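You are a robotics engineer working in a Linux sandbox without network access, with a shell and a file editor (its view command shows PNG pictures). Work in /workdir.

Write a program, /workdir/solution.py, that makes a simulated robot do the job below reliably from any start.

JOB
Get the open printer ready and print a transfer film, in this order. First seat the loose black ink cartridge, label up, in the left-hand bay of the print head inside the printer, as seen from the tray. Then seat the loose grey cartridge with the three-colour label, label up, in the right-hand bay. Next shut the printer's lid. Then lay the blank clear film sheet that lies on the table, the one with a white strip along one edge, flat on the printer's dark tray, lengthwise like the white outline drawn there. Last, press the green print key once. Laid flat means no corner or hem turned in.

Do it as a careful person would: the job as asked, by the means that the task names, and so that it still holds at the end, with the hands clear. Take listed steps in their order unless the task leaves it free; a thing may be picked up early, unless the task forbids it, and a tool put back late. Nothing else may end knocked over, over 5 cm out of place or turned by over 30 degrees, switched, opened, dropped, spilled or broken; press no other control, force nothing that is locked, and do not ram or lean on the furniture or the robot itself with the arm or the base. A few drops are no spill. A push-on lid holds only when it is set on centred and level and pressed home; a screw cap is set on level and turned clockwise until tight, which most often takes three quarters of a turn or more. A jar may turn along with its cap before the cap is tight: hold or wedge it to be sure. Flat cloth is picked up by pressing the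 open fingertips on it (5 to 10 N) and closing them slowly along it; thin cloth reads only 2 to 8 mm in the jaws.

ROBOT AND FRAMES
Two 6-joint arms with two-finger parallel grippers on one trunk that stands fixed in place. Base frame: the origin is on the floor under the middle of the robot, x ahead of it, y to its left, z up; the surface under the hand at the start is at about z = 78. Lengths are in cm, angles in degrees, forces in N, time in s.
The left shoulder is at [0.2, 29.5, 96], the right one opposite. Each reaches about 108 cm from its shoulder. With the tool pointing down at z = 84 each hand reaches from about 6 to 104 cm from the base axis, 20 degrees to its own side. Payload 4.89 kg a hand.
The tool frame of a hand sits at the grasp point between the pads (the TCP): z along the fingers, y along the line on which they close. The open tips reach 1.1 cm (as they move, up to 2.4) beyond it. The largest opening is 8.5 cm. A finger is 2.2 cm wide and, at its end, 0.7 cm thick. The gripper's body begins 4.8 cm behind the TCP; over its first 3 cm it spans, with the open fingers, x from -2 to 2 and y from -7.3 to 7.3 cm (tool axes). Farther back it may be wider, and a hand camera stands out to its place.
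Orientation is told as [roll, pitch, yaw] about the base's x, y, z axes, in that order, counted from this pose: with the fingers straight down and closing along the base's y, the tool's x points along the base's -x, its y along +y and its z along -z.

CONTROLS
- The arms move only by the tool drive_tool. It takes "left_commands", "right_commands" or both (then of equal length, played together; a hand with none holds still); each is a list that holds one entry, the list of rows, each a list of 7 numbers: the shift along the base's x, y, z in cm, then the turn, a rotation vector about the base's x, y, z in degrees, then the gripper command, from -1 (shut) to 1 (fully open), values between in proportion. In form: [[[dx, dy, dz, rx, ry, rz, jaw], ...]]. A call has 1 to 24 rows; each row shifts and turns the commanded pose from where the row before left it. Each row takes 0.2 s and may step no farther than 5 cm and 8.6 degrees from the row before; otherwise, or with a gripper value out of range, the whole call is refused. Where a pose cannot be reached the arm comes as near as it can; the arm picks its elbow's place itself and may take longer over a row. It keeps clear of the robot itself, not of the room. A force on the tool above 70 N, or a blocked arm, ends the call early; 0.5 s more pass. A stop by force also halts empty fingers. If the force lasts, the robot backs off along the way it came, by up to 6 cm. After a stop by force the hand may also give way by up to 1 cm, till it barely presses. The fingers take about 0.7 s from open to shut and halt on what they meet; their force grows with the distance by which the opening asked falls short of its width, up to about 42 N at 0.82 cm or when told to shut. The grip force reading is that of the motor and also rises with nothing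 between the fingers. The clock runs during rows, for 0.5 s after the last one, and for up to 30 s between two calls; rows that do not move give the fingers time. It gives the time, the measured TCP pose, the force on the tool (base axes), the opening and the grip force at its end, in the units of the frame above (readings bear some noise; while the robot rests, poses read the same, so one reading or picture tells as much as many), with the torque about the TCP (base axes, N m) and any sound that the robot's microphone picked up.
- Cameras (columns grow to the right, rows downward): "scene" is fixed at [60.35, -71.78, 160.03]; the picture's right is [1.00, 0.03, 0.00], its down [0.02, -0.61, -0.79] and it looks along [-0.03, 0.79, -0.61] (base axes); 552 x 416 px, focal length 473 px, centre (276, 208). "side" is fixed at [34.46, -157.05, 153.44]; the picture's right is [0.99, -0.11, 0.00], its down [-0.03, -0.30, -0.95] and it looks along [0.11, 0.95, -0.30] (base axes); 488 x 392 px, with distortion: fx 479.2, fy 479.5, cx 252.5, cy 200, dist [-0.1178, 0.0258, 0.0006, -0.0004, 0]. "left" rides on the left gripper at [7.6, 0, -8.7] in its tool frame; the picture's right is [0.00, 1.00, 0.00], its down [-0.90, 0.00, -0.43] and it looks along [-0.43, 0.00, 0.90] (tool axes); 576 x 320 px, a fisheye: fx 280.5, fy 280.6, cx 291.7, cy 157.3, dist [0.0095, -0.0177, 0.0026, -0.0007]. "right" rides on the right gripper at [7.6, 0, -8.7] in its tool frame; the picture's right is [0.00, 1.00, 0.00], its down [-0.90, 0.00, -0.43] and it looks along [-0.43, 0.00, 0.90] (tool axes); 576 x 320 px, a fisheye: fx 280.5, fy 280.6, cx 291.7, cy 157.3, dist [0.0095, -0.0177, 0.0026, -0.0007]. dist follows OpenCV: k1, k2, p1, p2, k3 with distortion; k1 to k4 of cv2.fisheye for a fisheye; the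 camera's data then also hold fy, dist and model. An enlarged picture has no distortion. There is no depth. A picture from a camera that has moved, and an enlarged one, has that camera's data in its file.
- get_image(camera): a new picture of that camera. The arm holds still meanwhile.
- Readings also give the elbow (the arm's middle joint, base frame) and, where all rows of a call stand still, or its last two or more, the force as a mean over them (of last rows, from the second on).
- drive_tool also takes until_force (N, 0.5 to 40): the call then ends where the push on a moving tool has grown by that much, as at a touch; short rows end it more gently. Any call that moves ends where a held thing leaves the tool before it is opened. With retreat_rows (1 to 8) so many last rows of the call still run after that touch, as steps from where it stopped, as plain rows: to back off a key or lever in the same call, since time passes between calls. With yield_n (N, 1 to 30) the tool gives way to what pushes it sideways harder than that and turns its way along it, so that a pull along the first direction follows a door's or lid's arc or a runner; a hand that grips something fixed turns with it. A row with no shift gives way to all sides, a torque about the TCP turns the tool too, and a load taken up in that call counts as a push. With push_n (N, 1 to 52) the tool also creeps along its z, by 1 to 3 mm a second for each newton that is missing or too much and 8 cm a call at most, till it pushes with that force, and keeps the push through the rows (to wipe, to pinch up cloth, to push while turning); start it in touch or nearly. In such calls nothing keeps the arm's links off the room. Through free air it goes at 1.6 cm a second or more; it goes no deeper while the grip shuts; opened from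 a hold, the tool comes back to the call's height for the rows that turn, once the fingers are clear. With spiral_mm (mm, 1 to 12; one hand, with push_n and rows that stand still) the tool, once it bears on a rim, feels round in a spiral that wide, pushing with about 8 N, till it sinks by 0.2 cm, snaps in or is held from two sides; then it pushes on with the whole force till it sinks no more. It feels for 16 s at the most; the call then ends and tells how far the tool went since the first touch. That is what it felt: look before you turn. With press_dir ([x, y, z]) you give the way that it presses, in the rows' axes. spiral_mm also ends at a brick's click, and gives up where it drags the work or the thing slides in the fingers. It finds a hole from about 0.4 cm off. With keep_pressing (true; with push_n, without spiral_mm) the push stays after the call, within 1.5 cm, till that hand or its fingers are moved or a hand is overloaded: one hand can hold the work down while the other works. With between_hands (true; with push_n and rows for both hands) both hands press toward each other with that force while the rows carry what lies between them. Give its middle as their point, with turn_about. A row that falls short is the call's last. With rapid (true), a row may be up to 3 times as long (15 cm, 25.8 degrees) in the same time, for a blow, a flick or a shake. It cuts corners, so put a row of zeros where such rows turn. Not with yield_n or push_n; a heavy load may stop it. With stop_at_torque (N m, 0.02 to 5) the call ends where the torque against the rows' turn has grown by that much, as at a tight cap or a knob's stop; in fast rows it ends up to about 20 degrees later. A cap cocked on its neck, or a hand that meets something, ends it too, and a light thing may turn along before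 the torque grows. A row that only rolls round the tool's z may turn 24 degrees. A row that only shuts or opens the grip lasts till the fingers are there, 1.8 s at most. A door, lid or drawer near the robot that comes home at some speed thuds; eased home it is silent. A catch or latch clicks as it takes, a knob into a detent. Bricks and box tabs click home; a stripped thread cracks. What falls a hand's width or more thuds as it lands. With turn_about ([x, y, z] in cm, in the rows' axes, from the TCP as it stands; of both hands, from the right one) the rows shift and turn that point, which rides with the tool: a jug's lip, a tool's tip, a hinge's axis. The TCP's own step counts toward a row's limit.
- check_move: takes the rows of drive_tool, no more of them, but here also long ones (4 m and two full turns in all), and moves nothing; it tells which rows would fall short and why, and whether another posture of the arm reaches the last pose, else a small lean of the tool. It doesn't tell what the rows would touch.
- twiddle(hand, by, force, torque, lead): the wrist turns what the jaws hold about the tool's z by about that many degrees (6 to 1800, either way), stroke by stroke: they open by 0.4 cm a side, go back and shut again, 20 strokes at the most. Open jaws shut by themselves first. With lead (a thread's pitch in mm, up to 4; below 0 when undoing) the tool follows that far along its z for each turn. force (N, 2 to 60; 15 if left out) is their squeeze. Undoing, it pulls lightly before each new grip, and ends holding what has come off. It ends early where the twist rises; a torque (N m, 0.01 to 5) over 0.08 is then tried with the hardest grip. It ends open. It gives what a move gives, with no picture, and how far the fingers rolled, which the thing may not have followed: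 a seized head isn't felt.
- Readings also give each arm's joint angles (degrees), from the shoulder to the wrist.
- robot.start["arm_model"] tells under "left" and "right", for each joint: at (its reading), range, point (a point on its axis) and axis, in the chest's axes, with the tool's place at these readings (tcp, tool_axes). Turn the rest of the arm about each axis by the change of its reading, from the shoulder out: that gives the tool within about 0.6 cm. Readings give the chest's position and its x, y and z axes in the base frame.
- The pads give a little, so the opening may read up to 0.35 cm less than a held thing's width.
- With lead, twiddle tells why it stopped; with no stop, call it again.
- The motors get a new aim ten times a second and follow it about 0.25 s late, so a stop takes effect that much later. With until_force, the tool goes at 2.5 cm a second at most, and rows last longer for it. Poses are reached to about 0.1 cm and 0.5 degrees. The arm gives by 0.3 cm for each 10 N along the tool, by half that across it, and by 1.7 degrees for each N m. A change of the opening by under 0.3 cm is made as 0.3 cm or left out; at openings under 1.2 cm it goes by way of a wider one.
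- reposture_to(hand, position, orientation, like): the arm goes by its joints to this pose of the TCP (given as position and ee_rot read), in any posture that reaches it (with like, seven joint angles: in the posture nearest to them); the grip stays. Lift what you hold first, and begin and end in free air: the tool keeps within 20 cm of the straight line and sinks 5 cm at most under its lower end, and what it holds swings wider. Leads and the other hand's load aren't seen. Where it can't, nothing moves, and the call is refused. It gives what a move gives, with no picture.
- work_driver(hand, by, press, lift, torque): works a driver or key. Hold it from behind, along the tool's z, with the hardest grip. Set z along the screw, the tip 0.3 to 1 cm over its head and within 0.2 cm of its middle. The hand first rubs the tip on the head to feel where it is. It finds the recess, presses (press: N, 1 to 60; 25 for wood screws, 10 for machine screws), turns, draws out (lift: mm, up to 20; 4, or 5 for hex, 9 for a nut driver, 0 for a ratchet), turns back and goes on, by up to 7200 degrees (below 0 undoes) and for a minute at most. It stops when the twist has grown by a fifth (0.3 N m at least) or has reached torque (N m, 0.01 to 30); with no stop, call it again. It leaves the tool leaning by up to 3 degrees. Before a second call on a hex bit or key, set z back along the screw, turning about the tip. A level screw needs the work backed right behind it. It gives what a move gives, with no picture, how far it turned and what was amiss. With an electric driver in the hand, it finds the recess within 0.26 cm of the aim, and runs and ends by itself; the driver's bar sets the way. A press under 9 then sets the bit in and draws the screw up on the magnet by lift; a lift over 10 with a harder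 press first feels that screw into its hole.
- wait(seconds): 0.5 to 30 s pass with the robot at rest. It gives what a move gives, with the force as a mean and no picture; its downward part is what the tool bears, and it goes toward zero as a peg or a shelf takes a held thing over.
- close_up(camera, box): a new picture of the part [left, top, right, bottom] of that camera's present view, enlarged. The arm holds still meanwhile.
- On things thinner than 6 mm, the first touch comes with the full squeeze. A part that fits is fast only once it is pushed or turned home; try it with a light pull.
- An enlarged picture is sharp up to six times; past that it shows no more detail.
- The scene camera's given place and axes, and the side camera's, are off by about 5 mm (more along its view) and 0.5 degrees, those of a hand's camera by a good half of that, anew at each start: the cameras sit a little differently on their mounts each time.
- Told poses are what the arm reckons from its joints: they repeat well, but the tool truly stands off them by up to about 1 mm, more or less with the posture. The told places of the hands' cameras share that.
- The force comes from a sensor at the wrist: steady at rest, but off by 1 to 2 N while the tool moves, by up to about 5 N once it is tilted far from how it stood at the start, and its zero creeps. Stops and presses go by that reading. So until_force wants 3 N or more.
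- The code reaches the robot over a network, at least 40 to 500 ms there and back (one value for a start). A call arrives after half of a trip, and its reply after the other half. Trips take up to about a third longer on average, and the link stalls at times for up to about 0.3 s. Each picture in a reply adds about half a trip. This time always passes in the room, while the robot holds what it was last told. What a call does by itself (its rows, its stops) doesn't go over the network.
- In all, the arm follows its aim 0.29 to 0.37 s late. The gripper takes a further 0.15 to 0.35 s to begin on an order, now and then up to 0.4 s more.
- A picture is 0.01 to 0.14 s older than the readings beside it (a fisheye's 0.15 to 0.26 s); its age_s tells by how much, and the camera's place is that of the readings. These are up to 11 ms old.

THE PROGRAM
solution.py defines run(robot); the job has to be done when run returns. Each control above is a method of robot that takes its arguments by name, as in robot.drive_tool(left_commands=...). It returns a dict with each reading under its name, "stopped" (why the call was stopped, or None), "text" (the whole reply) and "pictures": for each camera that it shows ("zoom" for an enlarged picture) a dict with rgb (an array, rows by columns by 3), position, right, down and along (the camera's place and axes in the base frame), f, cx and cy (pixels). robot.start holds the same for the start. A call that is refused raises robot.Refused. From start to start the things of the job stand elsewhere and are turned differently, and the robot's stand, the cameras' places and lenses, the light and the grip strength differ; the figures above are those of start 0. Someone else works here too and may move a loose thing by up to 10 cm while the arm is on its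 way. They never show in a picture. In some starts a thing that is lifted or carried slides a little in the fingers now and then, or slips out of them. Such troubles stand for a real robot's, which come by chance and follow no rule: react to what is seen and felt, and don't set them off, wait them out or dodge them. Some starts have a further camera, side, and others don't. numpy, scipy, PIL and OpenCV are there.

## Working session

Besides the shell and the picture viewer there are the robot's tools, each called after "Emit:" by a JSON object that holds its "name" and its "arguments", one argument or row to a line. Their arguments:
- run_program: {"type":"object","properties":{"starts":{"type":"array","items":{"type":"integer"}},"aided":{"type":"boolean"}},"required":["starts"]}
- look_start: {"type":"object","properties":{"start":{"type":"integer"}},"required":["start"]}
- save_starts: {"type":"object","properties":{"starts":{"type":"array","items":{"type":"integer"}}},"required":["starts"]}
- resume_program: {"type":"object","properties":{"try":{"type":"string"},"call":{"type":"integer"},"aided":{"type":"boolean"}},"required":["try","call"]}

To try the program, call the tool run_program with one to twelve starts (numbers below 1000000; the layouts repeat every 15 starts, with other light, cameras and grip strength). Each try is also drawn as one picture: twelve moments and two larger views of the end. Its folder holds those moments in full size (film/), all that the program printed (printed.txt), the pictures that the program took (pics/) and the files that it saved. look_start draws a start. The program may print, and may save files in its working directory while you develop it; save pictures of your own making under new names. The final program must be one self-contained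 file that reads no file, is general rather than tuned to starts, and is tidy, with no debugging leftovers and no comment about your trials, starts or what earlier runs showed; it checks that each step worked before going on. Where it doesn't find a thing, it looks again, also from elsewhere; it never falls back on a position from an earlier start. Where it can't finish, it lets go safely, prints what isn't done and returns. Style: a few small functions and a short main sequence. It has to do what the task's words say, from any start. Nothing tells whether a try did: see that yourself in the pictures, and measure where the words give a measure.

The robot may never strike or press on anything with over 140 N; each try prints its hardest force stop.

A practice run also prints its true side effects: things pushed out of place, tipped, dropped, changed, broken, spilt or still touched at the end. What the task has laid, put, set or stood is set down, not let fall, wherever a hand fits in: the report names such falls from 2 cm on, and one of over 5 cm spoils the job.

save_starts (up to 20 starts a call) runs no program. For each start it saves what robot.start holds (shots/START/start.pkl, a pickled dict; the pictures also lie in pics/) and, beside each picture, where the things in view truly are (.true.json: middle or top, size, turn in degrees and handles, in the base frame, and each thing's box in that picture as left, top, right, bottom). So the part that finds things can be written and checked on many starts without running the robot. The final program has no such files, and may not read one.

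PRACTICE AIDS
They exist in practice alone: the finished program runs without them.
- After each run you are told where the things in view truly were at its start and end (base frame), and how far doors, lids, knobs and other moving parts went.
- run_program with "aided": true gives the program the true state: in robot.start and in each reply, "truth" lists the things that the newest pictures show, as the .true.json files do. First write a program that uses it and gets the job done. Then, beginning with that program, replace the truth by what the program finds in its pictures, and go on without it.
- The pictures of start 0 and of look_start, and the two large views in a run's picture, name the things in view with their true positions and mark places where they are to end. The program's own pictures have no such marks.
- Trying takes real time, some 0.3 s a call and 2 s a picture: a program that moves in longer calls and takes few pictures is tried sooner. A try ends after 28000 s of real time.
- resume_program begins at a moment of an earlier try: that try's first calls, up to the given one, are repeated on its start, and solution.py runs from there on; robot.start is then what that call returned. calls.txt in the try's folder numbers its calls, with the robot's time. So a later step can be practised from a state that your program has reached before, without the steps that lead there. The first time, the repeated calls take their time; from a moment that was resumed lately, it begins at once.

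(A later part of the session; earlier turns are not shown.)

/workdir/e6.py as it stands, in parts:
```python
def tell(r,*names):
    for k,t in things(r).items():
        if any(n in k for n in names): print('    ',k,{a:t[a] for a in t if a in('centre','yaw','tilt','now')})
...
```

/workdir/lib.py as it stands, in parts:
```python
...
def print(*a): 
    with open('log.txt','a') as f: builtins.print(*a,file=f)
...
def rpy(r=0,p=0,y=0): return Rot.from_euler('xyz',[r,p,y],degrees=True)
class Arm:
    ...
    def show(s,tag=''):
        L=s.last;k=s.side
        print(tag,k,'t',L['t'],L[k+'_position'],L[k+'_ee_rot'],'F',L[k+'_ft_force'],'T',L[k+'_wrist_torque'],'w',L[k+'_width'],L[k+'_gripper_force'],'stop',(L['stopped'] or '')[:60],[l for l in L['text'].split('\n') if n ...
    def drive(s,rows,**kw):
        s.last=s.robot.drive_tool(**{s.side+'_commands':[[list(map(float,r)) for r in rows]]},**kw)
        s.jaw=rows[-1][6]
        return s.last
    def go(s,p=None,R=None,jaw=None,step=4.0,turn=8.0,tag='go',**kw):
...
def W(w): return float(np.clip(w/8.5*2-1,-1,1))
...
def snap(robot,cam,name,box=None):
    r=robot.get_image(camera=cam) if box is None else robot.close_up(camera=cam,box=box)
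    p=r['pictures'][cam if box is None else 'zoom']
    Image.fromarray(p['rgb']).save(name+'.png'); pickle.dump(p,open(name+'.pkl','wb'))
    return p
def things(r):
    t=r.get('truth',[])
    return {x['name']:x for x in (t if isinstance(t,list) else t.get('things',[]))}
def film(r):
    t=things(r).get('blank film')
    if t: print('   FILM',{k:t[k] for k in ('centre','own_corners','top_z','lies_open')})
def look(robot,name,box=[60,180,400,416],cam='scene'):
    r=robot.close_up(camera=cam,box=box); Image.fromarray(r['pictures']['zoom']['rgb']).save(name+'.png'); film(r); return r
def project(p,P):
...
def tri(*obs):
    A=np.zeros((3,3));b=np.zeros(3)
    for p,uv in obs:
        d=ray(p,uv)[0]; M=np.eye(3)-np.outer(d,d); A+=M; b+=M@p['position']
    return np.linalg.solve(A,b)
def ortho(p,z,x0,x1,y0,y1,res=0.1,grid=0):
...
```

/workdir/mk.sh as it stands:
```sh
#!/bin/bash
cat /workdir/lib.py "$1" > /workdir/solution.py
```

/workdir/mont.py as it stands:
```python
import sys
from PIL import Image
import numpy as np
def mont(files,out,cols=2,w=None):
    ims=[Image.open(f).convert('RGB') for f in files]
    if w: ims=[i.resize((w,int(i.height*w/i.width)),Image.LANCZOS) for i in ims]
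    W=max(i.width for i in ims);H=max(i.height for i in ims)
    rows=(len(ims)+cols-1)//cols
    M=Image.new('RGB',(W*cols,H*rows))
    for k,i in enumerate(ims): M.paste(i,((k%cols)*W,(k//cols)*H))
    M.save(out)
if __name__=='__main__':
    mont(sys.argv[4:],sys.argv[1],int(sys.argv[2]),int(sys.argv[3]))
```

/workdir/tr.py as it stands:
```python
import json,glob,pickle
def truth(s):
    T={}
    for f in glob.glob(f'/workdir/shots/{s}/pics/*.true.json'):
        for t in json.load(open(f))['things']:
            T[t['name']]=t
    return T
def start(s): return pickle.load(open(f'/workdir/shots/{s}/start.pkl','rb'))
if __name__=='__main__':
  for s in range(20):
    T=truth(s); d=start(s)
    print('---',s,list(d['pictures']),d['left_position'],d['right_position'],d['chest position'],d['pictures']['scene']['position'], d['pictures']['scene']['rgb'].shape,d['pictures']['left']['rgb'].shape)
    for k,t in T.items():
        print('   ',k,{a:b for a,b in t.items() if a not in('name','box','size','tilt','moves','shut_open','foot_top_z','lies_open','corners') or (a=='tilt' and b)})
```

View /workdir/v/m1.png

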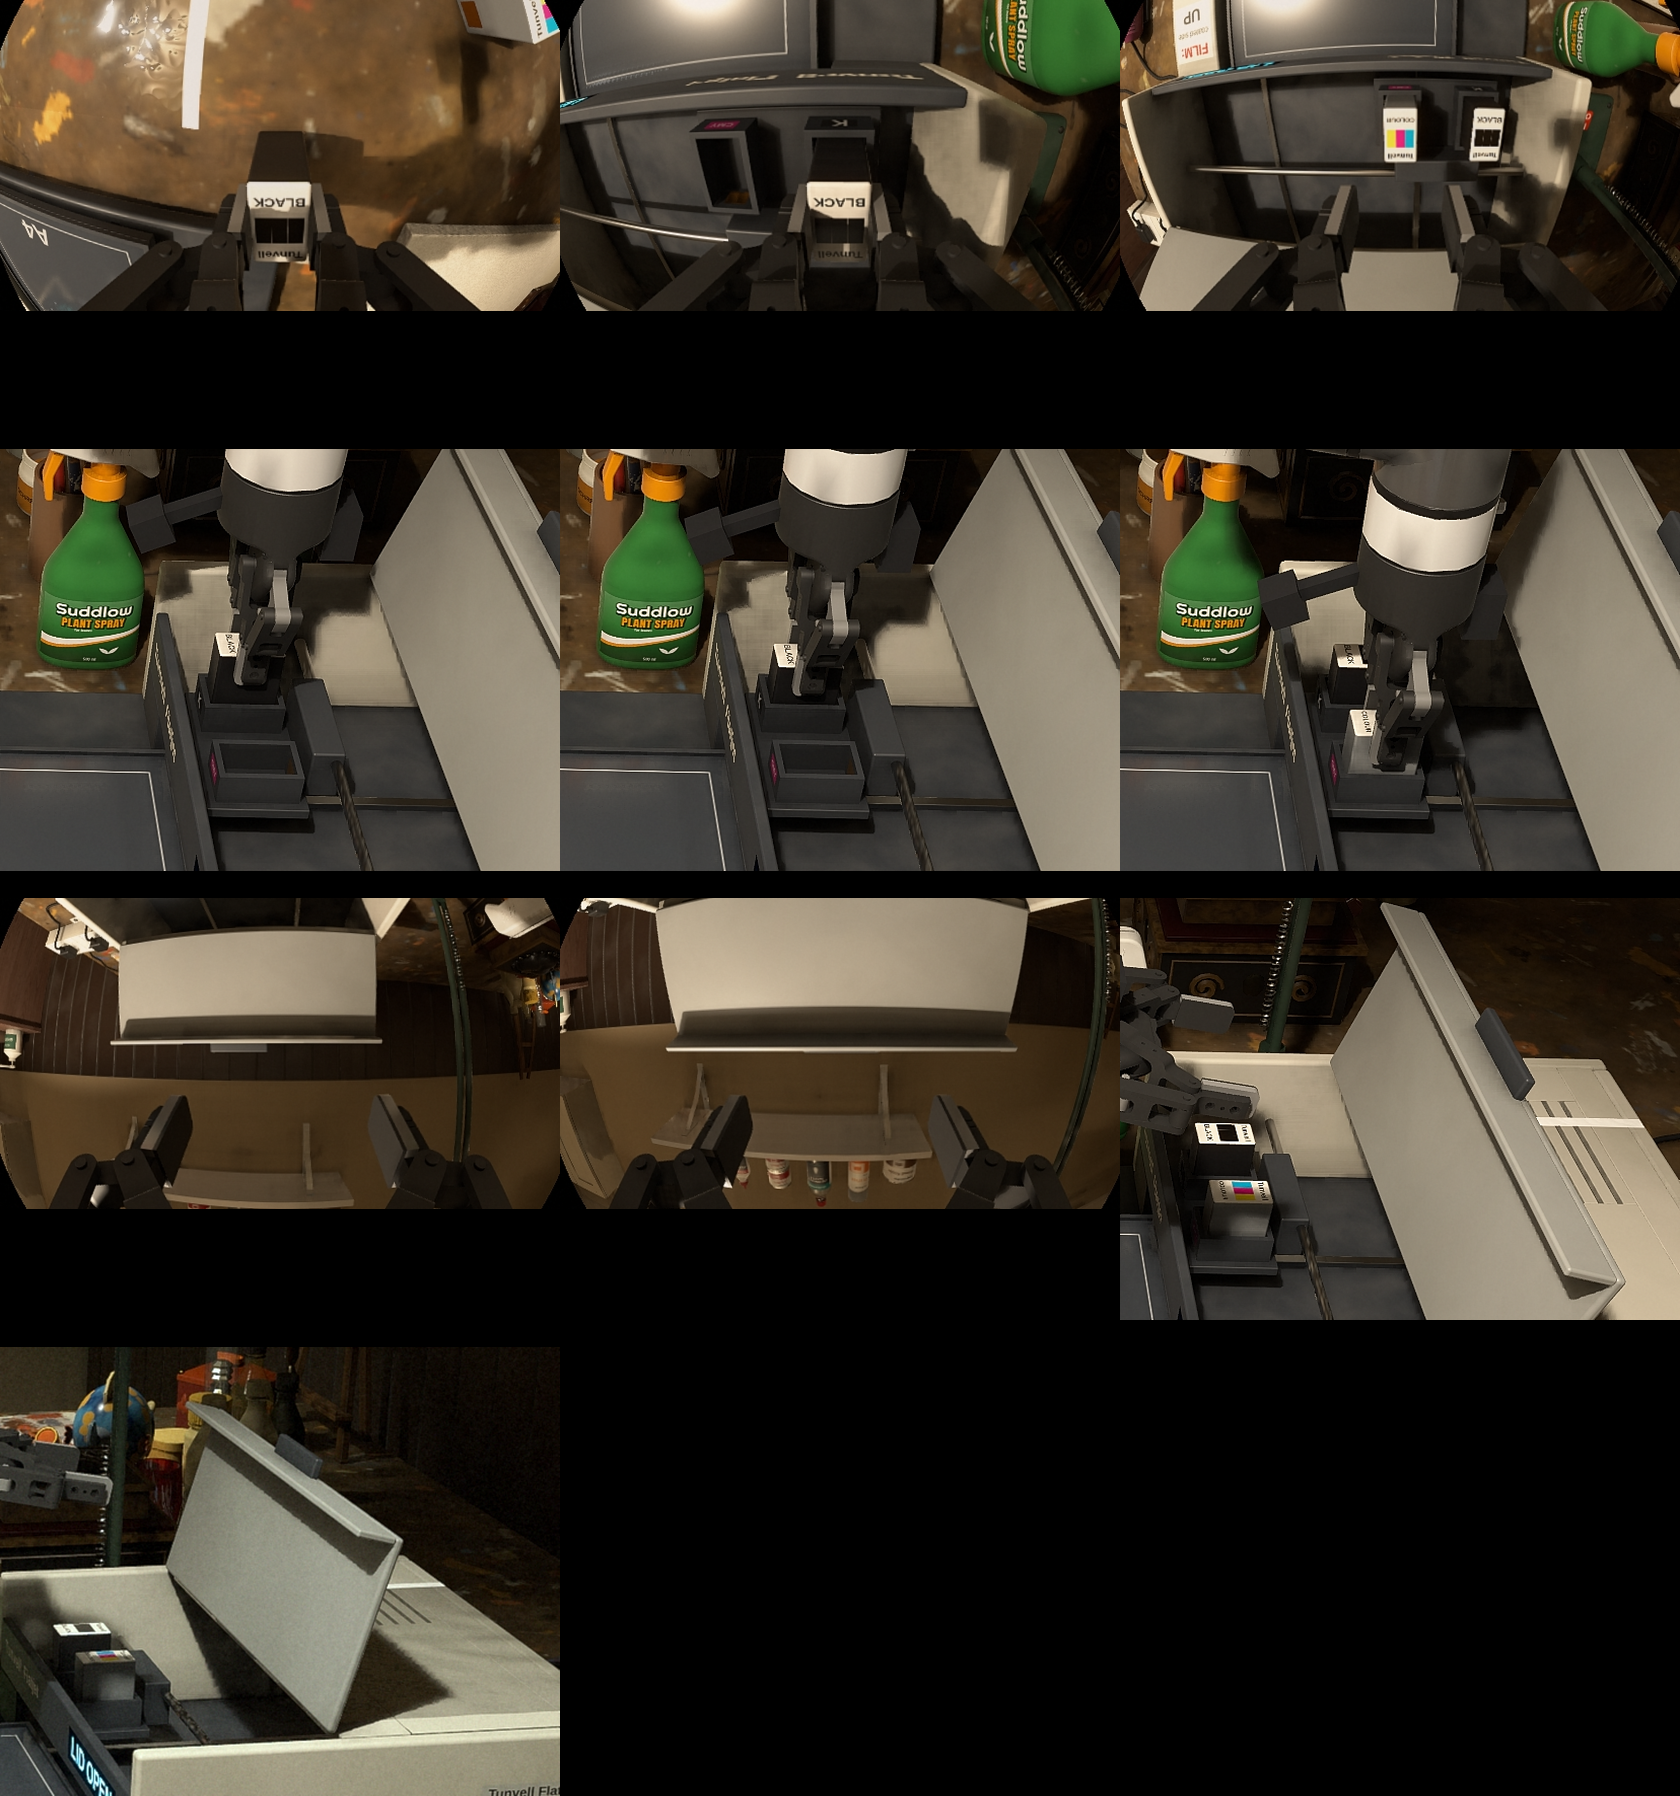

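```bash
cd /workdir; cat > kin.py <<'E'
from tr import *
import numpy as np
from scipy.spatial.transform import Rotation as Rot
from scipy.optimize import least_squares
M=start(0)['arm_model']
DOWN=np.diag([-1.,1,-1])
def fk(side,q):
    m=M[side]; R=np.eye(3); t=np.zeros(3); pts=[]
    for i in range(7):
        p=np.array(m['point'][i]); a=np.array(m['axis'][i])
        pts.append(R@p+t+[0,0,96])
        if i==2: continue
        Ri=Rot.from_rotvec(a*(q[i]-m['at'][i]),degrees=True).as_matrix()
        t=t+R@(p-Ri@p); R=R@Ri
    return R@np.array(m['tcp'])+t+[0,0,96], R@np.array(m['tool_axes']).T, pts
def ik(side,p,e,q0=None):
    m=M[side]; Rt=Rot.from_euler('xyz',e,degrees=True).as_matrix()@DOWN
    idx=[0,1,3,4,5,6]; rg=np.array(m['range'])[idx]
    def full(x): q=np.zeros(7); q[idx]=x; return q
    def res(x):
        P,R,_=fk(side,full(x)); return np.r_[P-p,Rot.from_matrix(R@Rt.T).as_rotvec(degrees=True)*0.5]
    x0=np.array(m['at'] if q0 is None else q0)[idx]
    s=least_squares(res,np.clip(x0,rg[:,0]+.1,rg[:,1]-.1),bounds=(rg[:,0],rg[:,1]))
    return full(s.x),np.linalg.norm(s.fun)
E
python3 -c "
from lib import *
import builtins; print=builtins.print
np.set_printoptions(precision=2,suppress=True)
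ld=lambda n,r='007': pickle.load(open('runs/%s_start0/'%r+n+'.pkl','rb'))
a,b=ld('l3'),ld('l4')
for n,u,v in [('corner',(495,375),(349,168)),('flange',(436,369),(314,165)),('hR',(407,179),(280,97)),('hL',(362,109),(247,77))]:
    P=tri((a,u),(b,v)); d=P-[94.3,0,93]; print(n,P,'along',d[0]*.2588+d[2]*.9659,'out',d[0]*.9659-d[2]*.2588)
from kin import *
for side,y in(('left',-1),('left',14),('right',-1),('right',-14),('right',4)):
  for pit in (-30,-45,-60,-75,-90):
    xs=[x for x in np.arange(85,118,1.0) if ik(side,np.array([x,y,110]),[0,pit,0])[1]<0.1]
    print(side,y,pit,max(xs) if xs else None)
a=ortho(ld('a5z','002'),86.8,76,94,0,20,0.025,1); b=ortho(ld('a4','002'),86.8,76,94,0,20,0.025,1)
Image.fromarray(np.hstack([a,b])).save('v/m1.png')
"
```

```text
corner [ 96.67 -21.75 108.26] along 15.350336728964177 out -1.6637475953231164
flange [ 93.59 -21.74 108.59] along 14.872930903480496 out -4.722052824461578
hR [ 96.4   -7.2  110.16] along 17.1206570575144 out -2.4138128407954076
hL [ 96.27   0.67 109.88] along 16.816197367998146 out -2.4680377834915332
left -1 -30 92.0
left -1 -45 98.0
left -1 -60 101.0
left -1 -75 102.0
left -1 -90 100.0
left 14 -30 99.0
left 14 -45 104.0
left 14 -60 108.0
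left 14 -75 109.0
left 14 -90 108.0
right -1 -30 93.0
right -1 -45 99.0
right -1 -60 102.0
right -1 -75 103.0
right -1 -90 102.0
right -14 -30 99.0
right -14 -45 104.0
right -14 -60 108.0
right -14 -75 109.0
right -14 -90 108.0
right 4 -30 90.0
right 4 -45 96.0
right 4 -60 99.0
right 4 -75 100.0
right 4 -90 99.0
```

View /workdir/v/m1.png

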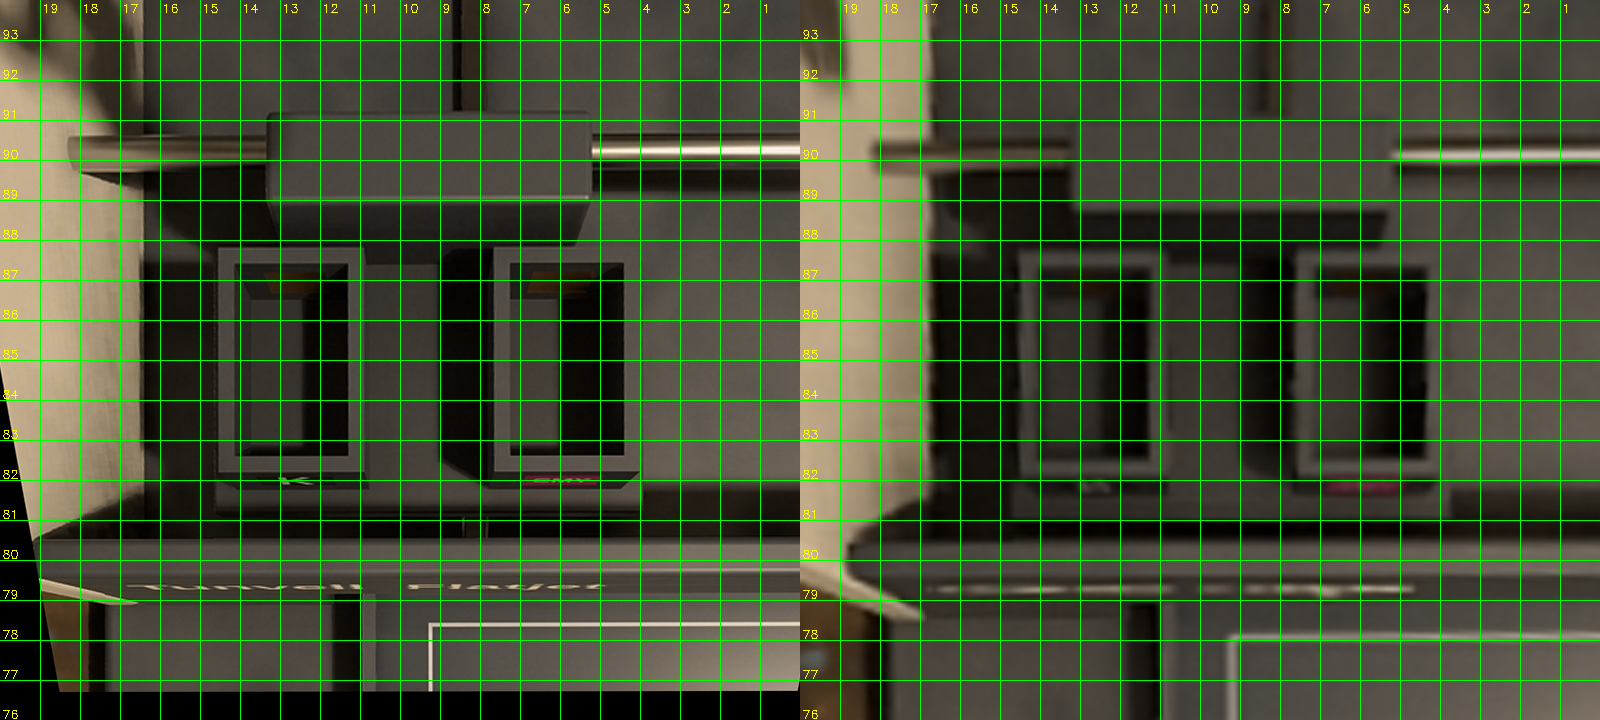

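```bash
cd /workdir; sed -n '/^def tell/,/^def run/p' e6.py | head -3 >> lib.py; tail -3 runs/007_start0/calls.txt; cat > e7.py <<'E'
def run(robot):
    L=Arm(robot,'left')
    piv=np.array([94.3,13,93])
    def pose(a,phi,gap=0):
        a,f=np.radians(a),np.radians(phi)
        u=np.array([-np.cos(a),0,np.sin(a)]); d=np.array([np.sin(f),0,-np.cos(f)]); m=np.array([np.cos(f),0,np.sin(f)])
        return piv+15.8*u-0.6*d+(1.1+gap)*m, rpy(0,-phi,0)
    L.go([80,13,116],rpy(0,-50,0),jaw=-1)
    L.go([96,13,115],rpy(0,-50,0))
    L.go(*pose(105,50,1.5),step=2)
    snap(robot,'scene','l0',[400,130,552,290])
    for a in (105,100,95,90,85,80,70,60,50):
        L.go(*pose(a,50-(105-a)*0.6),step=0.7,tag=str(a))
        robot.wait(seconds=1)
        tell(look(robot,'l%d'%a,[380,120,552,290]),'lid')
E
./mk.sh e7.py; sed -i 's/ film(r); return r/ return r/' lib.py; ./mk.sh e7.py
```

```text
45 71.4 s get_image
46 71.9 s close_up
47 72.3 s close_up
```

Emit:
{"name": "resume_program", "arguments": {
  "try": "007_start0",
  "call": 43,
  "aided": true
}}

```text
start 0: the program ran to its end; ended at 109 s after 31 calls; force stops 0; side effects: none; picture: runs/008_start0/film.png
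truly, at the start (base frame, cm): black ink cartridge middle [42.1, 19.0, 80.9], turned -81.0 degrees; black cartridge bay top [84.8, 13.0, 84.0], turned -90.0 degrees; colour ink cartridge middle [29.2, 29.9, 80.9], turned -144.0 degrees; colour cartridge bay top [84.8, 6.0, 84.0], turned -90.0 degrees; printer lid middle [96.0, -1.0, 101.8], turned to 105.0 degrees (shut 0.0, open 105.0); blank film middle [30.0, -1.0, 78.0], its own corners [[40.5, -15.9, 78.0], [19.5, -15.9, 78.0], [19.5, 13.8, 78.0], [40.5, 13.8, 78.0]], 100% lying open; printer tray top [63.5, -1.0, 81.5], turned -90.0 degrees; print key middle [57.0, -18.3, 83.1], slid to -0.0 (shut 0.0, open 0.2)
truly, at the end (base frame, cm): black ink cartridge middle [84.8, 13.0, 86.9], turned -90.0 degrees; black cartridge bay top [84.8, 12.9, 84.0], turned -90.0 degrees; colour ink cartridge middle [84.9, 6.0, 86.9], turned -90.0 degrees; colour cartridge bay top [84.8, 5.9, 84.0], turned -90.0 degrees; printer lid middle [87.8, -1.0, 99.1], turned to 46.7 degrees (shut 0.0, open 105.0); blank film middle [30.0, -1.0, 78.0], its own corners [[40.5, -15.9, 78.0], [19.5, -15.9, 78.0], [19.5, 13.8, 78.0], [40.5, 13.8, 78.0]], 100% lying open; printer tray top [63.5, -1.0, 81.5], turned -90.0 degrees; print key middle [57.0, -18.3, 83.1], slid to -0.0 (shut 0.0, open 0.2); print head middle [86.8, 9.4, 84.7], slid to 0.05 (shut 0.0, open 21.0); plant spray bottle trigger middle [71.4, 27.0, 96.0], turned to -0.0 degrees (shut 0.0, open 20.0); plant spray bottle middle [74.5, 27.0, 89.2], turned 0.0 degrees; smeared film middle [106.2, -3.0, 93.0], its own corners [[116.7, -17.9, 93.1], [95.7, -17.9, 93.0], [95.7, 11.8, 93.0], [116.7, 11.8, 93.0]], 100% lying open; lamp switch middle [86.0, 30.0, 80.6],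 turned to 11.0 degrees (shut -11.0, open 11.0); lamp arm middle [90.3, 38.7, 122.6], turned to 0.0 degrees (shut 0.0, open 80.0); round brush middle [74.3, 35.8, 88.9], turned -17.0 degrees; flat brush middle [73.0, 40.8, 89.0], turned -158.0 degrees
truly, parts that move: printer lid turns from 0 (shut) to 105 (open) degrees: 105 at the start, 46.7 to 105 on the way, 46.7 at the end; print key slides from 0 (shut) to 2 (open) mm: -0 at the start, -0 to -0 on the way, -0 at the end; plant spray bottle trigger turns from 0 (shut) to 20 (open) degrees: -0 at the start, -0 to -0 on the way, -0 at the end; printer tray slides from 0 (shut) to 348 (open) mm: 0 at the start, 0 to 0 on the way, 0 at the end; power key slides from 0 (shut) to 2 (open) mm: -0 at the start, -0 to -0 on the way, -0 at the end; print head slides from 0 (shut) to 210 (open) mm: 0 at the start, 0 to 0.5 on the way, 0.5 at the end; clean key slides from 0 (shut) to 2 (open) mm: -0 at the start, -0 to -0 on the way, -0 at the end; lamp arm turns from 0 (shut) to 80 (open) degrees: 0 at the start, 0 to 0 on the way, 0 at the end
```

```bash
cd /workdir/runs/008_start0; cut -c1-200 log.txt;  python3 ../../mont.py ../../v/m1.png 4 400 l0.png l100.png l80.png l50.png
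```

```text
go left t 71.6 [79.96, 12.98, 115.97] [-0.1, -49.8, 0.0] F [0.3, 1.2, -0.7] T [-0.09, -0.19, -0.18] w 0.0 30.3 stop  []
go left t 73.5 [95.99, 12.98, 115.02] [0.0, -49.9, 0.0] F [0.0, 2.2, -1.0] T [-0.19, -0.21, -0.28] w 0.0 30.5 stop  []
go left t 75.1 [99.6, 12.97, 110.65] [0.0, -50.0, 0.0] F [0.1, 1.6, -0.8] T [-0.14, -0.18, -0.21] w 0.0 30.5 stop  []
105 left t 77.1 [98.65, 13.03, 109.5] [0.0, -50.1, 0.0] F [0.6, 1.2, -1.1] T [-0.08, -0.17, -0.18] w 0.0 30.0 stop  []
     printer lid {'centre': [96.0, -1.0, 101.8], 'now': 105.0}
100 left t 80.7 [97.38, 13.0, 109.84] [-0.1, -47.2, 0.1] F [2.5, 1.8, 1.0] T [-0.09, -0.24, -0.2] w 0.0 31.9 stop  []
     printer lid {'centre': [95.7, -1.0, 101.8], 'now': 103.0}
95 left t 84.2 [96.09, 13.0, 109.82] [0.2, -44.1, -0.1] F [1.5, 1.4, 0.2] T [-0.07, -0.14, -0.13] w 0.0 32.1 stop  []
     printer lid {'centre': [94.7, -1.0, 101.9], 'now': 96.5}
90 left t 87.7 [94.69, 13.01, 110.07] [0.0, -40.8, 0.0] F [2.4, 1.8, 0.6] T [-0.09, -0.05, -0.15] w 0.0 31.9 stop  []
     printer lid {'centre': [93.9, -1.0, 101.9], 'now': 91.3}
85 left t 91.2 [93.47, 13.01, 109.83] [-0.2, -38.1, 0.1] F [1.9, 0.9, -0.3] T [-0.05, -0.02, -0.11] w 0.0 30.6 stop  []
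     printer lid {'centre': [93.1, -1.0, 101.8], 'now': 86.0}
80 left t 94.8 [92.08, 12.98, 109.71] [0.4, -35.2, -0.2] F [1.1, 1.0, -0.2] T [-0.06, -0.09, -0.1] w 0.0 30.2 stop  []
     printer lid {'centre': [92.2, -1.0, 101.7], 'now': 80.5}
70 left t 98.7 [89.54, 13.02, 108.82] [-0.4, -28.8, 0.2] F [1.0, 0.6, -0.1] T [-0.06, 0.0, -0.08] w 0.0 31.1 stop  []
     printer lid {'centre': [90.7, -1.0, 101.1], 'now': 69.9}
60 left t 102.7 [87.22, 13.05, 107.74] [0.5, -23.0, -0.2] F [0.9, 0.3, 0.5] T [-0.03, 0.06, -0.04] w 0.0 30.9 stop  []
     printer lid {'centre': [89.2, -1.0, 100.3], 'now': 59.1}
50 left t 106.8 [84.96, 12.97, 105.99] [-0.1, -17.0, 0.1] F [1.0, 0.1, 0.3] T [0.01, 0.1, -0.01] w 0.0 30.9 stop  []
     printer lid {'centre': [87.8, -1.0, 99.1], 'now': 46.7}
```

View /workdir/v/m1.png

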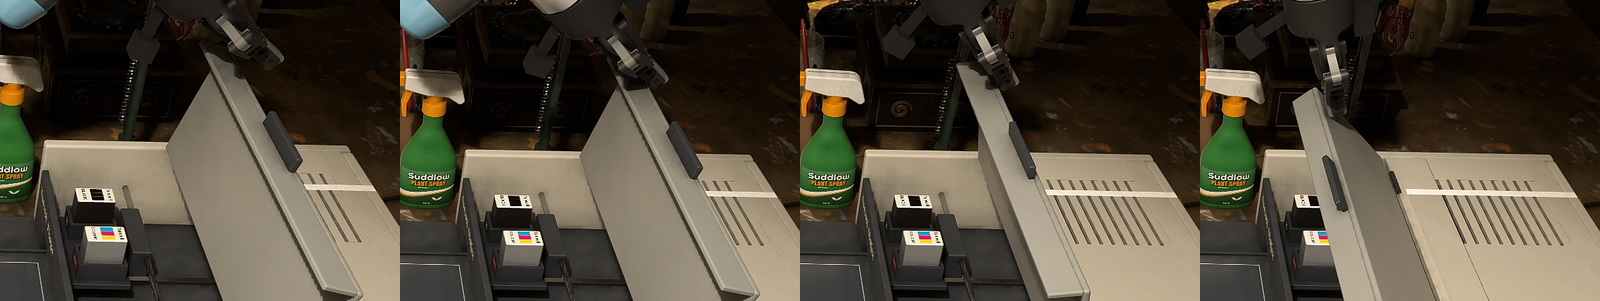

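```bash
cd /workdir; tail -2 runs/008_start0/calls.txt; cat > e8.py <<'E'
def run(robot):
    L=Arm(robot,'left'); R=Arm(robot,'right')
    piv=np.array([94.3,13,93])
    def pose(a,phi):
        a,f=np.radians(a),np.radians(phi)
        u=np.array([-np.cos(a),0,np.sin(a)]); d=np.array([np.sin(f),0,-np.cos(f)]); m=np.array([np.cos(f),0,np.sin(f)])
        return piv+13*u-2.4*d-1.0*m, rpy(0,-phi,0)
    for a in (40,30,20,10,4):
        L.go(*pose(a,0),step=1,tag=str(a))
        tell(look(robot,'l%d'%a,[340,120,552,330]),'lid')
    L.go(L.pos-[0,0,2],step=0.3,until_force=6)
    tell(look(robot,'l0',[340,120,552,330]),'lid')
    L.go(L.pos+[0,0,8],jaw=1)
    L.go([70,5,105],rpy()); snap(robot,'left','k0')
    L.go([35,40,125],rpy())
    f=np.array([30,-1,78.]); tr=f+[33.5,0,3.5]; w0=8.4; w1=3.5; y0=0
    R.go(f+[0,0,8],rpy(0,0,y0),jaw=W(w0))
    R.go(f+[0,0,1.9],rpy(0,0,y0))
    R.go(f+[0,0,0],until_force=4,step=0.3)
    R.drive([[0,0,0,0,0,0,W(w0)]]*2,push_n=5); R.show()
    R.drive([[0,0,0,0,0,0,W(w)] for w in np.linspace(w0,w1,10)],push_n=5); R.show()
    R.go(R.pos+[0,0,18],step=1.2)
    film(look(robot,'d2')); snap(robot,'right','c2')
    R.go(tr+[0,0,17],rpy(0,0,y0-90),step=1.5,turn=4)
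    for h in (14,11,8,5,2.7):
        R.go(tr+[0,0,h],step=1)
        film(look(robot,'d4_%d'%h))
    R.drive([[0,0,0,0,0,0,W(w)] for w in np.linspace(w1,w0,10)]+[[0,0,0,0,0,0,W(w0)]]*2); R.show()
    film(look(robot,'d5'))
    for h in (4,5,6,8,10):
        R.go(tr+[0,0,h],step=0.5)
        film(look(robot,'d5_%d'%h))
    R.go(tr+[-5,0,25],rpy(),jaw=-1)
    film(look(robot,'d6'))
    snap(robot,'right','c6')
    R.go([57,-18.3,92],rpy()); snap(robot,'right','c7')
    R.go([57,-18.3,86.6],rpy())
    R.go([57,-18.3,85],rpy(),step=0.15,until_force=5)
    tell(look(robot,'k1'),'key')
    R.go([57,-18.3,92],rpy())
    R.go([50,-15,105],rpy(0,-20,0),jaw=1)
    for i in range(8):
        r=robot.wait(seconds=3); print(r['text'][-200:].replace('\n','|'))
        snap(robot,'right','p%d'%i); r=look(robot,'q%d'%i,[150,150,552,416]); tell(r,'tray','head'); film(r)
E
./mk.sh e8.py
```

```text
73 108.5 s wait
74 108.7 s close_up
```

Emit:
{"name": "resume_program", "arguments": {
  "try": "008_start0",
  "call": 74,
  "aided": true
}}

```text
start 0: the program ran to its end; ended at 227 s after 81 calls; force stops 0; side effects: none; picture: runs/009_start0/film.png
truly, at the start (base frame, cm): black ink cartridge middle [42.1, 19.0, 80.9], turned -81.0 degrees; black cartridge bay top [84.8, 13.0, 84.0], turned -90.0 degrees; colour ink cartridge middle [29.2, 29.9, 80.9], turned -144.0 degrees; colour cartridge bay top [84.8, 6.0, 84.0], turned -90.0 degrees; printer lid middle [96.0, -1.0, 101.8], turned to 105.0 degrees (shut 0.0, open 105.0); blank film middle [30.0, -1.0, 78.0], its own corners [[40.5, -15.9, 78.0], [19.5, -15.9, 78.0], [19.5, 13.8, 78.0], [40.5, 13.8, 78.0]], 100% lying open; printer tray top [63.5, -1.0, 81.5], turned -90.0 degrees; print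 key middle [57.0, -18.3, 83.1], slid to -0.0 (shut 0.0, open 0.2)
truly, at the end (base frame, cm): black ink cartridge middle [84.8, 13.0, 86.9], turned -90.0 degrees; colour ink cartridge middle [84.9, 6.0, 86.9], turned -90.0 degrees; colour cartridge bay top [84.8, 5.9, 84.0], turned -90.0 degrees; printer lid middle [85.4, -1.0, 92.4], turned to -0.0 degrees (shut 0.0, open 105.0); blank film middle [63.5, -1.1, 81.5], its own corners [[48.6, -11.5, 81.5], [48.8, 9.5, 81.5], [78.5, 9.3, 81.5], [78.3, -11.7, 81.5]], 100% lying open; printer tray top [63.6, -1.0, 81.5], turned -90.0 degrees; print key middle [57.0, -18.3, 83.1], slid to -0.0 (shut 0.0, open 0.2); power key middle [50.0, -18.3, 83.1], slid to -0.0 (shut 0.0, open 0.2); clean key middle [64.0, -18.3, 83.1], slid to -0.0 (shut 0.0, open 0.2); printer tray middle [63.6, -1.0, 81.1], slid to 0.06 (shut 0.0, open 34.8); dryer switch middle [60.5, -35.5, 83.6], turned to -11.0 degrees (shut -11.0, open 11.0); craft dryer middle [61.5, -35.5, 80.6], turned -90.0 degrees; blue panel middle [61.0, -48.0, 78.6], turned -90.0 degrees
truly, parts that move: printer lid turns from 0 (shut) to 105 (open) degrees: 105 at the start, -0 to 105 on the way, -0 at the end; print key slides from 0 (shut) to 2 (open) mm: -0 at the start, -0 to 1.2 on the way, -0 at the end; plant spray bottle trigger turns from 0 (shut) to 20 (open) degrees: -0 at the start, -0 to -0 on the way, -0 at the end; print head slides from 0 (shut) to 210 (open) mm: 0.5 at the start, 0.5 to 207.8 on the way, 115 at the end; printer tray slides from 0 (shut) to 348 (open) mm: 0 at the start, 0 to 202.2 on the way, 0.6 at the end; lamp arm turns from 0 (shut) to 80 (open) degrees: 0 at the start, 0 to 0 on the way, 0 at the end; clean key slides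 from 0 (shut) to 2 (open) mm: -0 at the start, -0 to -0 on the way, -0 at the end; lamp switch turns from -11 (shut) to 11 (open) degrees: 11 at the start, 11 to 11 on the way, 11 at the end
```

```bash
cd /workdir/runs/009_start0; grep -v "^go right\|^chest\|^]" log.txt | cut -c1-190 | grep -v "chest"; grep -A3 "^go right t.* \[57" log.txt | grep "^go" | cut -c1-220;  python3 ../../mont.py ../../v/m1.png 4 420 l0.png k0.png c2.png d2.png d4_8.png d4_2.png d5.png c6.png c7.png p0.png p2.png p7.png q0.png q2.png q4.png q7.png
```

```text
40 left t 110.4 [83.34, 12.92, 103.83] [-0.2, -0.1, 0.0] F [-0.5, -0.1, 0.1] T [0.0, -0.07, 0.01] w 0.0 30.4 stop  []
     printer lid {'centre': [86.6, -1.0, 97.6], 'now': 34.7}
30 left t 112.3 [82.05, 13.03, 101.87] [0.3, 0.0, 0.0] F [0.0, -0.2, 0.3] T [0.05, 0.02, 0.01] w 0.0 30.8 stop  []
     printer lid {'centre': [86.0, -1.0, 96.3], 'now': 25.6}
20 left t 114.3 [81.11, 13.03, 99.87] [-0.2, 0.0, 0.0] F [0.2, -0.1, 0.5] T [0.02, 0.04, 0.02] w 0.0 30.5 stop  []
     printer lid {'centre': [85.6, -1.0, 94.8], 'now': 15.6}
10 left t 116.3 [80.53, 13.01, 97.63] [-0.2, 0.0, 0.0] F [0.0, -0.3, 0.7] T [0.05, 0.01, 0.03] w 0.0 30.6 stop  ['heard: thud']
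     printer lid {'centre': [85.4, -1.0, 92.4], 'now': -0.0}
4 left t 118.0 [80.32, 13.01, 96.28] [0.3, 0.0, 0.0] F [-0.1, -0.5, 0.6] T [0.08, -0.02, 0.02] w 0.0 30.7 stop  []
     printer lid {'centre': [85.4, -1.0, 92.4], 'now': -0.0}
go left t 120.6 [80.34, 13.01, 95.43] [0.3, 0.0, 0.0] F [-0.9, -0.4, 1.4] T [0.05, -0.13, 0.03] w 0.0 32.1 stop stopped in row 6 (left hand): the force on the tool changed  []
     printer lid {'centre': [85.4, -1.0, 92.4], 'now': -0.0}
go left t 123.0 [80.27, 12.99, 103.44] [0.2, 0.2, 0.0] F [-0.3, -0.5, 0.1] T [0.08, -0.03, -0.01] w 8.49 0.0 stop  []
go left t 124.8 [70.04, 4.97, 104.95] [0.3, 0.1, 0.0] F [-0.2, 0.1, 0.2] T [-0.01, -0.01, 0.01] w 8.49 0.1 stop  []
go left t 129.0 [35.0, 39.98, 124.96] [-0.3, -0.2, 0.0] F [-0.1, -0.7, 0.0] T [0.11, -0.01, -0.01] w 8.49 0.1 stop  []
 right t 137.1 [30.07, -0.95, 79.18] [0.0, -0.1, -0.1] F [-0.5, 0.0, 5.1] T [-0.1, 0.01, -0.01] w 8.49 1.9 stop  []
 right t 140.9 [30.04, -0.92, 80.39] [0.0, 0.2, 0.2] F [-0.7, -0.8, 7.0] T [-0.16, 0.01, -0.03] w 3.48 1.5 stop  []
   FILM {'centre': [30.0, -1.0, 92.4], 'own_corners': [[40.3, -4.9, 85.3], [19.7, -7.3, 86.0], [19.6, 3.1, 85.3], [40.3, 5.3, 86.1]], 'top_z': 99.2, 'lies_open': 0.32}
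   FILM {'centre': [63.5, -1.0, 89.8], 'own_corners': [[59.2, -10.9, 82.4], [57.1, 9.7, 83.7], [67.8, 8.9, 82.4], [69.9, -11.8, 83.9]], 'top_z': 96.5, 'lies_open': 0.34}
   FILM {'centre': [63.4, -1.0, 87.9], 'own_corners': [[58.1, -11.6, 81.5], [56.9, 9.3, 81.5], [68.6, 9.3, 81.5], [68.9, -11.6, 81.9]], 'top_z': 94.6, 'lies_open': 0.39}
   FILM {'centre': [63.3, -1.0, 85.6], 'own_corners': [[55.4, -11.8, 81.5], [54.0, 9.1, 81.5], [71.2, 9.7, 81.5], [72.3, -11.3, 81.5]], 'top_z': 91.6, 'lies_open': 0.6}
   FILM {'centre': [63.2, -1.0, 83.6], 'own_corners': [[53.2, -11.6, 81.5], [52.7, 9.3, 81.5], [73.0, 9.7, 81.5], [73.7, -11.3, 81.5]], 'top_z': 88.7, 'lies_open': 0.71}
   FILM {'centre': [63.2, -1.0, 82.5], 'own_corners': [[51.9, -11.5, 81.5], [51.9, 9.5, 81.5], [74.3, 9.5, 81.5], [74.4, -11.5, 81.6]], 'top_z': 86.4, 'lies_open': 0.79}
 right t 165.1 [63.52, -1.01, 84.16] [0.1, -0.1, -90.2] F [0.2, 0.3, 0.2] T [-0.04, 0.03, 0.0] w 8.4 0.1 stop  []
   FILM {'centre': [63.5, -1.1, 81.5], 'own_corners': [[48.6, -11.5, 81.5], [48.7, 9.5, 81.5], [78.4, 9.3, 81.5], [78.3, -11.7, 81.5]], 'top_z': 81.6, 'lies_open': 1.0}
   FILM {'centre': [63.5, -1.1, 81.5], 'own_corners': [[48.6, -11.5, 81.5], [48.7, 9.5, 81.5], [78.4, 9.3, 81.5], [78.3, -11.7, 81.5]], 'top_z': 81.6, 'lies_open': 1.0}
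   FILM {'centre': [63.5, -1.1, 81.5], 'own_corners': [[48.6, -11.5, 81.5], [48.7, 9.5, 81.5], [78.4, 9.3, 81.5], [78.3, -11.7, 81.5]], 'top_z': 81.6, 'lies_open': 1.0}
   FILM {'centre': [63.5, -1.1, 81.5], 'own_corners': [[48.6, -11.5, 81.5], [48.7, 9.5, 81.5], [78.4, 9.3, 81.5], [78.3, -11.7, 81.5]], 'top_z': 81.6, 'lies_open': 1.0}
   FILM {'centre': [63.5, -1.1, 81.5], 'own_corners': [[48.6, -11.5, 81.5], [48.7, 9.5, 81.5], [78.4, 9.3, 81.5], [78.3, -11.7, 81.5]], 'top_z': 81.6, 'lies_open': 1.0}
   FILM {'centre': [63.5, -1.1, 81.5], 'own_corners': [[48.6, -11.5, 81.5], [48.7, 9.5, 81.5], [78.4, 9.3, 81.5], [78.3, -11.7, 81.5]], 'top_z': 81.6, 'lies_open': 1.0}
   FILM {'centre': [63.5, -1.1, 81.5], 'own_corners': [[48.6, -11.5, 81.5], [48.7, 9.5, 81.5], [78.4, 9.3, 81.5], [78.3, -11.7, 81.5]], 'top_z': 81.6, 'lies_open': 1.0}
     print key {'centre': [57.0, -18.3, 83.0], 'now': 0.11}
     clean key {'centre': [64.0, -18.3, 83.1], 'now': -0.0}
     power key {'centre': [50.0, -18.3, 83.1], 'now': -0.0}
     printer tray {'centre': [76.8, -1.0, 81.1], 'now': 13.26}
   FILM {'centre': [76.7, -1.1, 81.5], 'own_corners': [[61.8, -11.5, 81.5], [61.9, 9.5, 81.5], [91.6, 9.3, 81.5], [91.5, -11.7, 81.5]], 'top_z': 81.6, 'lies_open': 1.0}
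     printer tray {'centre': [83.7, -1.0, 81.1], 'now': 20.22}
   FILM {'centre': [83.7, -1.1, 81.5], 'own_corners': [[68.8, -11.5, 81.5], [68.9, 9.5, 81.5], [98.6, 9.3, 81.5], [98.5, -11.7, 81.5]], 'top_z': 81.6, 'lies_open': 1.0}
     printer tray {'yaw': -90.0}
   FILM {'centre': [90.6, -1.1, 81.5], 'own_corners': [[75.7, -11.5, 81.5], [75.8, 9.5, 81.5], [105.5, 9.3, 81.5], [105.4, -11.7, 81.5]], 'top_z': 81.6, 'lies_open': 1.0}
     printer tray {'yaw': -90.0}
   FILM {'centre': [97.5, -1.1, 81.5], 'own_corners': [[82.6, -11.5, 81.5], [82.7, 9.5, 81.5], [112.4, 9.3, 81.5], [112.3, -11.7, 81.5]], 'top_z': 81.6, 'lies_open': 1.0}
     printer tray {'centre': [63.6, -1.0, 81.1], 'now': 0.06}
   FILM {'centre': [63.5, -1.1, 81.5], 'own_corners': [[48.6, -11.5, 81.5], [48.8, 9.5, 81.5], [78.5, 9.3, 81.5], [78.3, -11.7, 81.5]], 'top_z': 81.6, 'lies_open': 1.0}
     printer tray {'centre': [63.6, -1.0, 81.1], 'now': 0.06}
   FILM {'centre': [63.5, -1.1, 81.5], 'own_corners': [[48.6, -11.5, 81.5], [48.8, 9.5, 81.5], [78.5, 9.3, 81.5], [78.3, -11.7, 81.5]], 'top_z': 81.6, 'lies_open': 1.0}
     printer tray {'centre': [63.6, -1.0, 81.1], 'now': 0.06}
   FILM {'centre': [63.5, -1.1, 81.5], 'own_corners': [[48.6, -11.5, 81.5], [48.8, 9.5, 81.5], [78.5, 9.3, 81.5], [78.3, -11.7, 81.5]], 'top_z': 81.6, 'lies_open': 1.0}
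     printer tray {'centre': [63.6, -1.0, 81.1], 'now': 0.06}
   FILM {'centre': [63.5, -1.1, 81.5], 'own_corners': [[48.6, -11.5, 81.5], [48.8, 9.5, 81.5], [78.5, 9.3, 81.5], [78.3, -11.7, 81.5]], 'top_z': 81.6, 'lies_open': 1.0}
go right t 182.1 [57.03, -18.29, 92.08] [0.0, 0.1, 0.1] F [-0.1, 0.8, -0.2] T [-0.12, -0.01, -0.01] w 0.0 34.4 stop  []
go right t 183.9 [56.93, -18.38, 86.58] [-0.2, -0.3, 0.1] F [0.2, -0.1, 0.0] T [-0.01, 0.01, 0.02] w 0.0 33.8 stop  []
go right t 186.6 [57.01, -18.28, 85.7] [-0.2, 0.2, 0.1] F [-0.4, 0.6, 1.3] T [-0.1, -0.04, -0.01] w 0.0 31.6 stop stopped in row 10 (right hand): the force on the tool change ['heard: click']
```

View /workdir/v/m1.png

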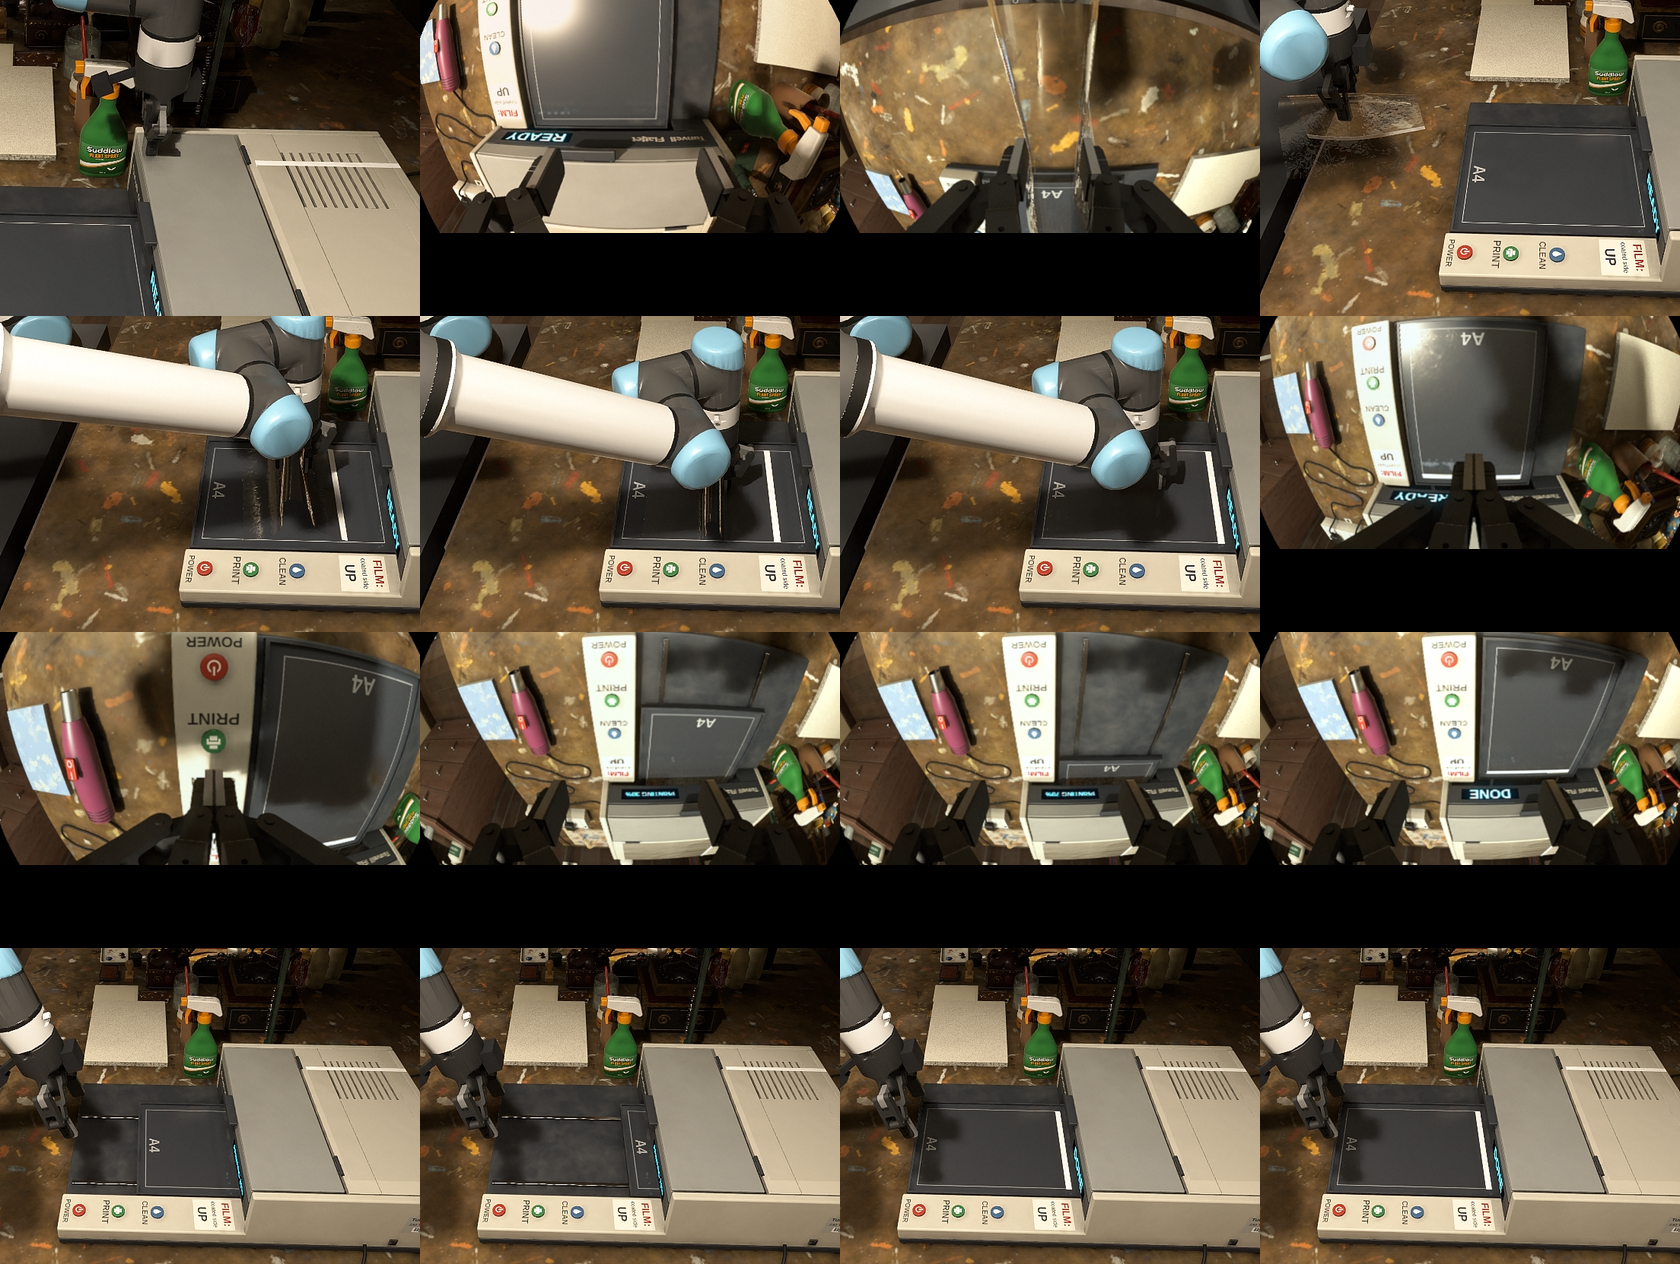

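```bash
cd /workdir; cat > e9.py <<'E'
def run(robot):
    L=Arm(robot,'left'); R=Arm(robot,'right')
    piv=np.array([94.3,13,93])
    def pose(a,phi):
        a,f=np.radians(a),np.radians(phi)
        u=np.array([-np.cos(a),0,np.sin(a)]); d=np.array([np.sin(f),0,-np.cos(f)]); m=np.array([np.cos(f),0,np.sin(f)])
        return piv+13*u-2.4*d-1.0*m, rpy(0,-phi,0)
    for a in (40,30,22,19,17,15,13.5,12,10.5,9,7.5,6):
        L.go(*pose(a,0),step=0.2 if a<25 else 1,tag=str(a))
        r=robot.wait(seconds=1); print([l for l in r['text'].split('\n') if 'heard' in l])
        r=look(robot,'l',[340,120,552,330]); tell(r,'lid')
        if things(r)['printer lid']['now']<1: break
    L.go([70,10,105],rpy())
    for d,rot in ((1,0),(0.05,0),(5,0),(1,0.01)):
        print('step',d,rot)
        p0=L.pos; c=np.zeros(3)
        for i in range(8):
            s=np.array([0,0,d*(-1)**i]); c=c+s
            L.drive([[*s,0,0,rot*(-1)**i,-1]]); print((L.pos-p0-c).round(2),L.last['left_ee_rot'])
E
./mk.sh e9.py
```

```text
(no output)
```

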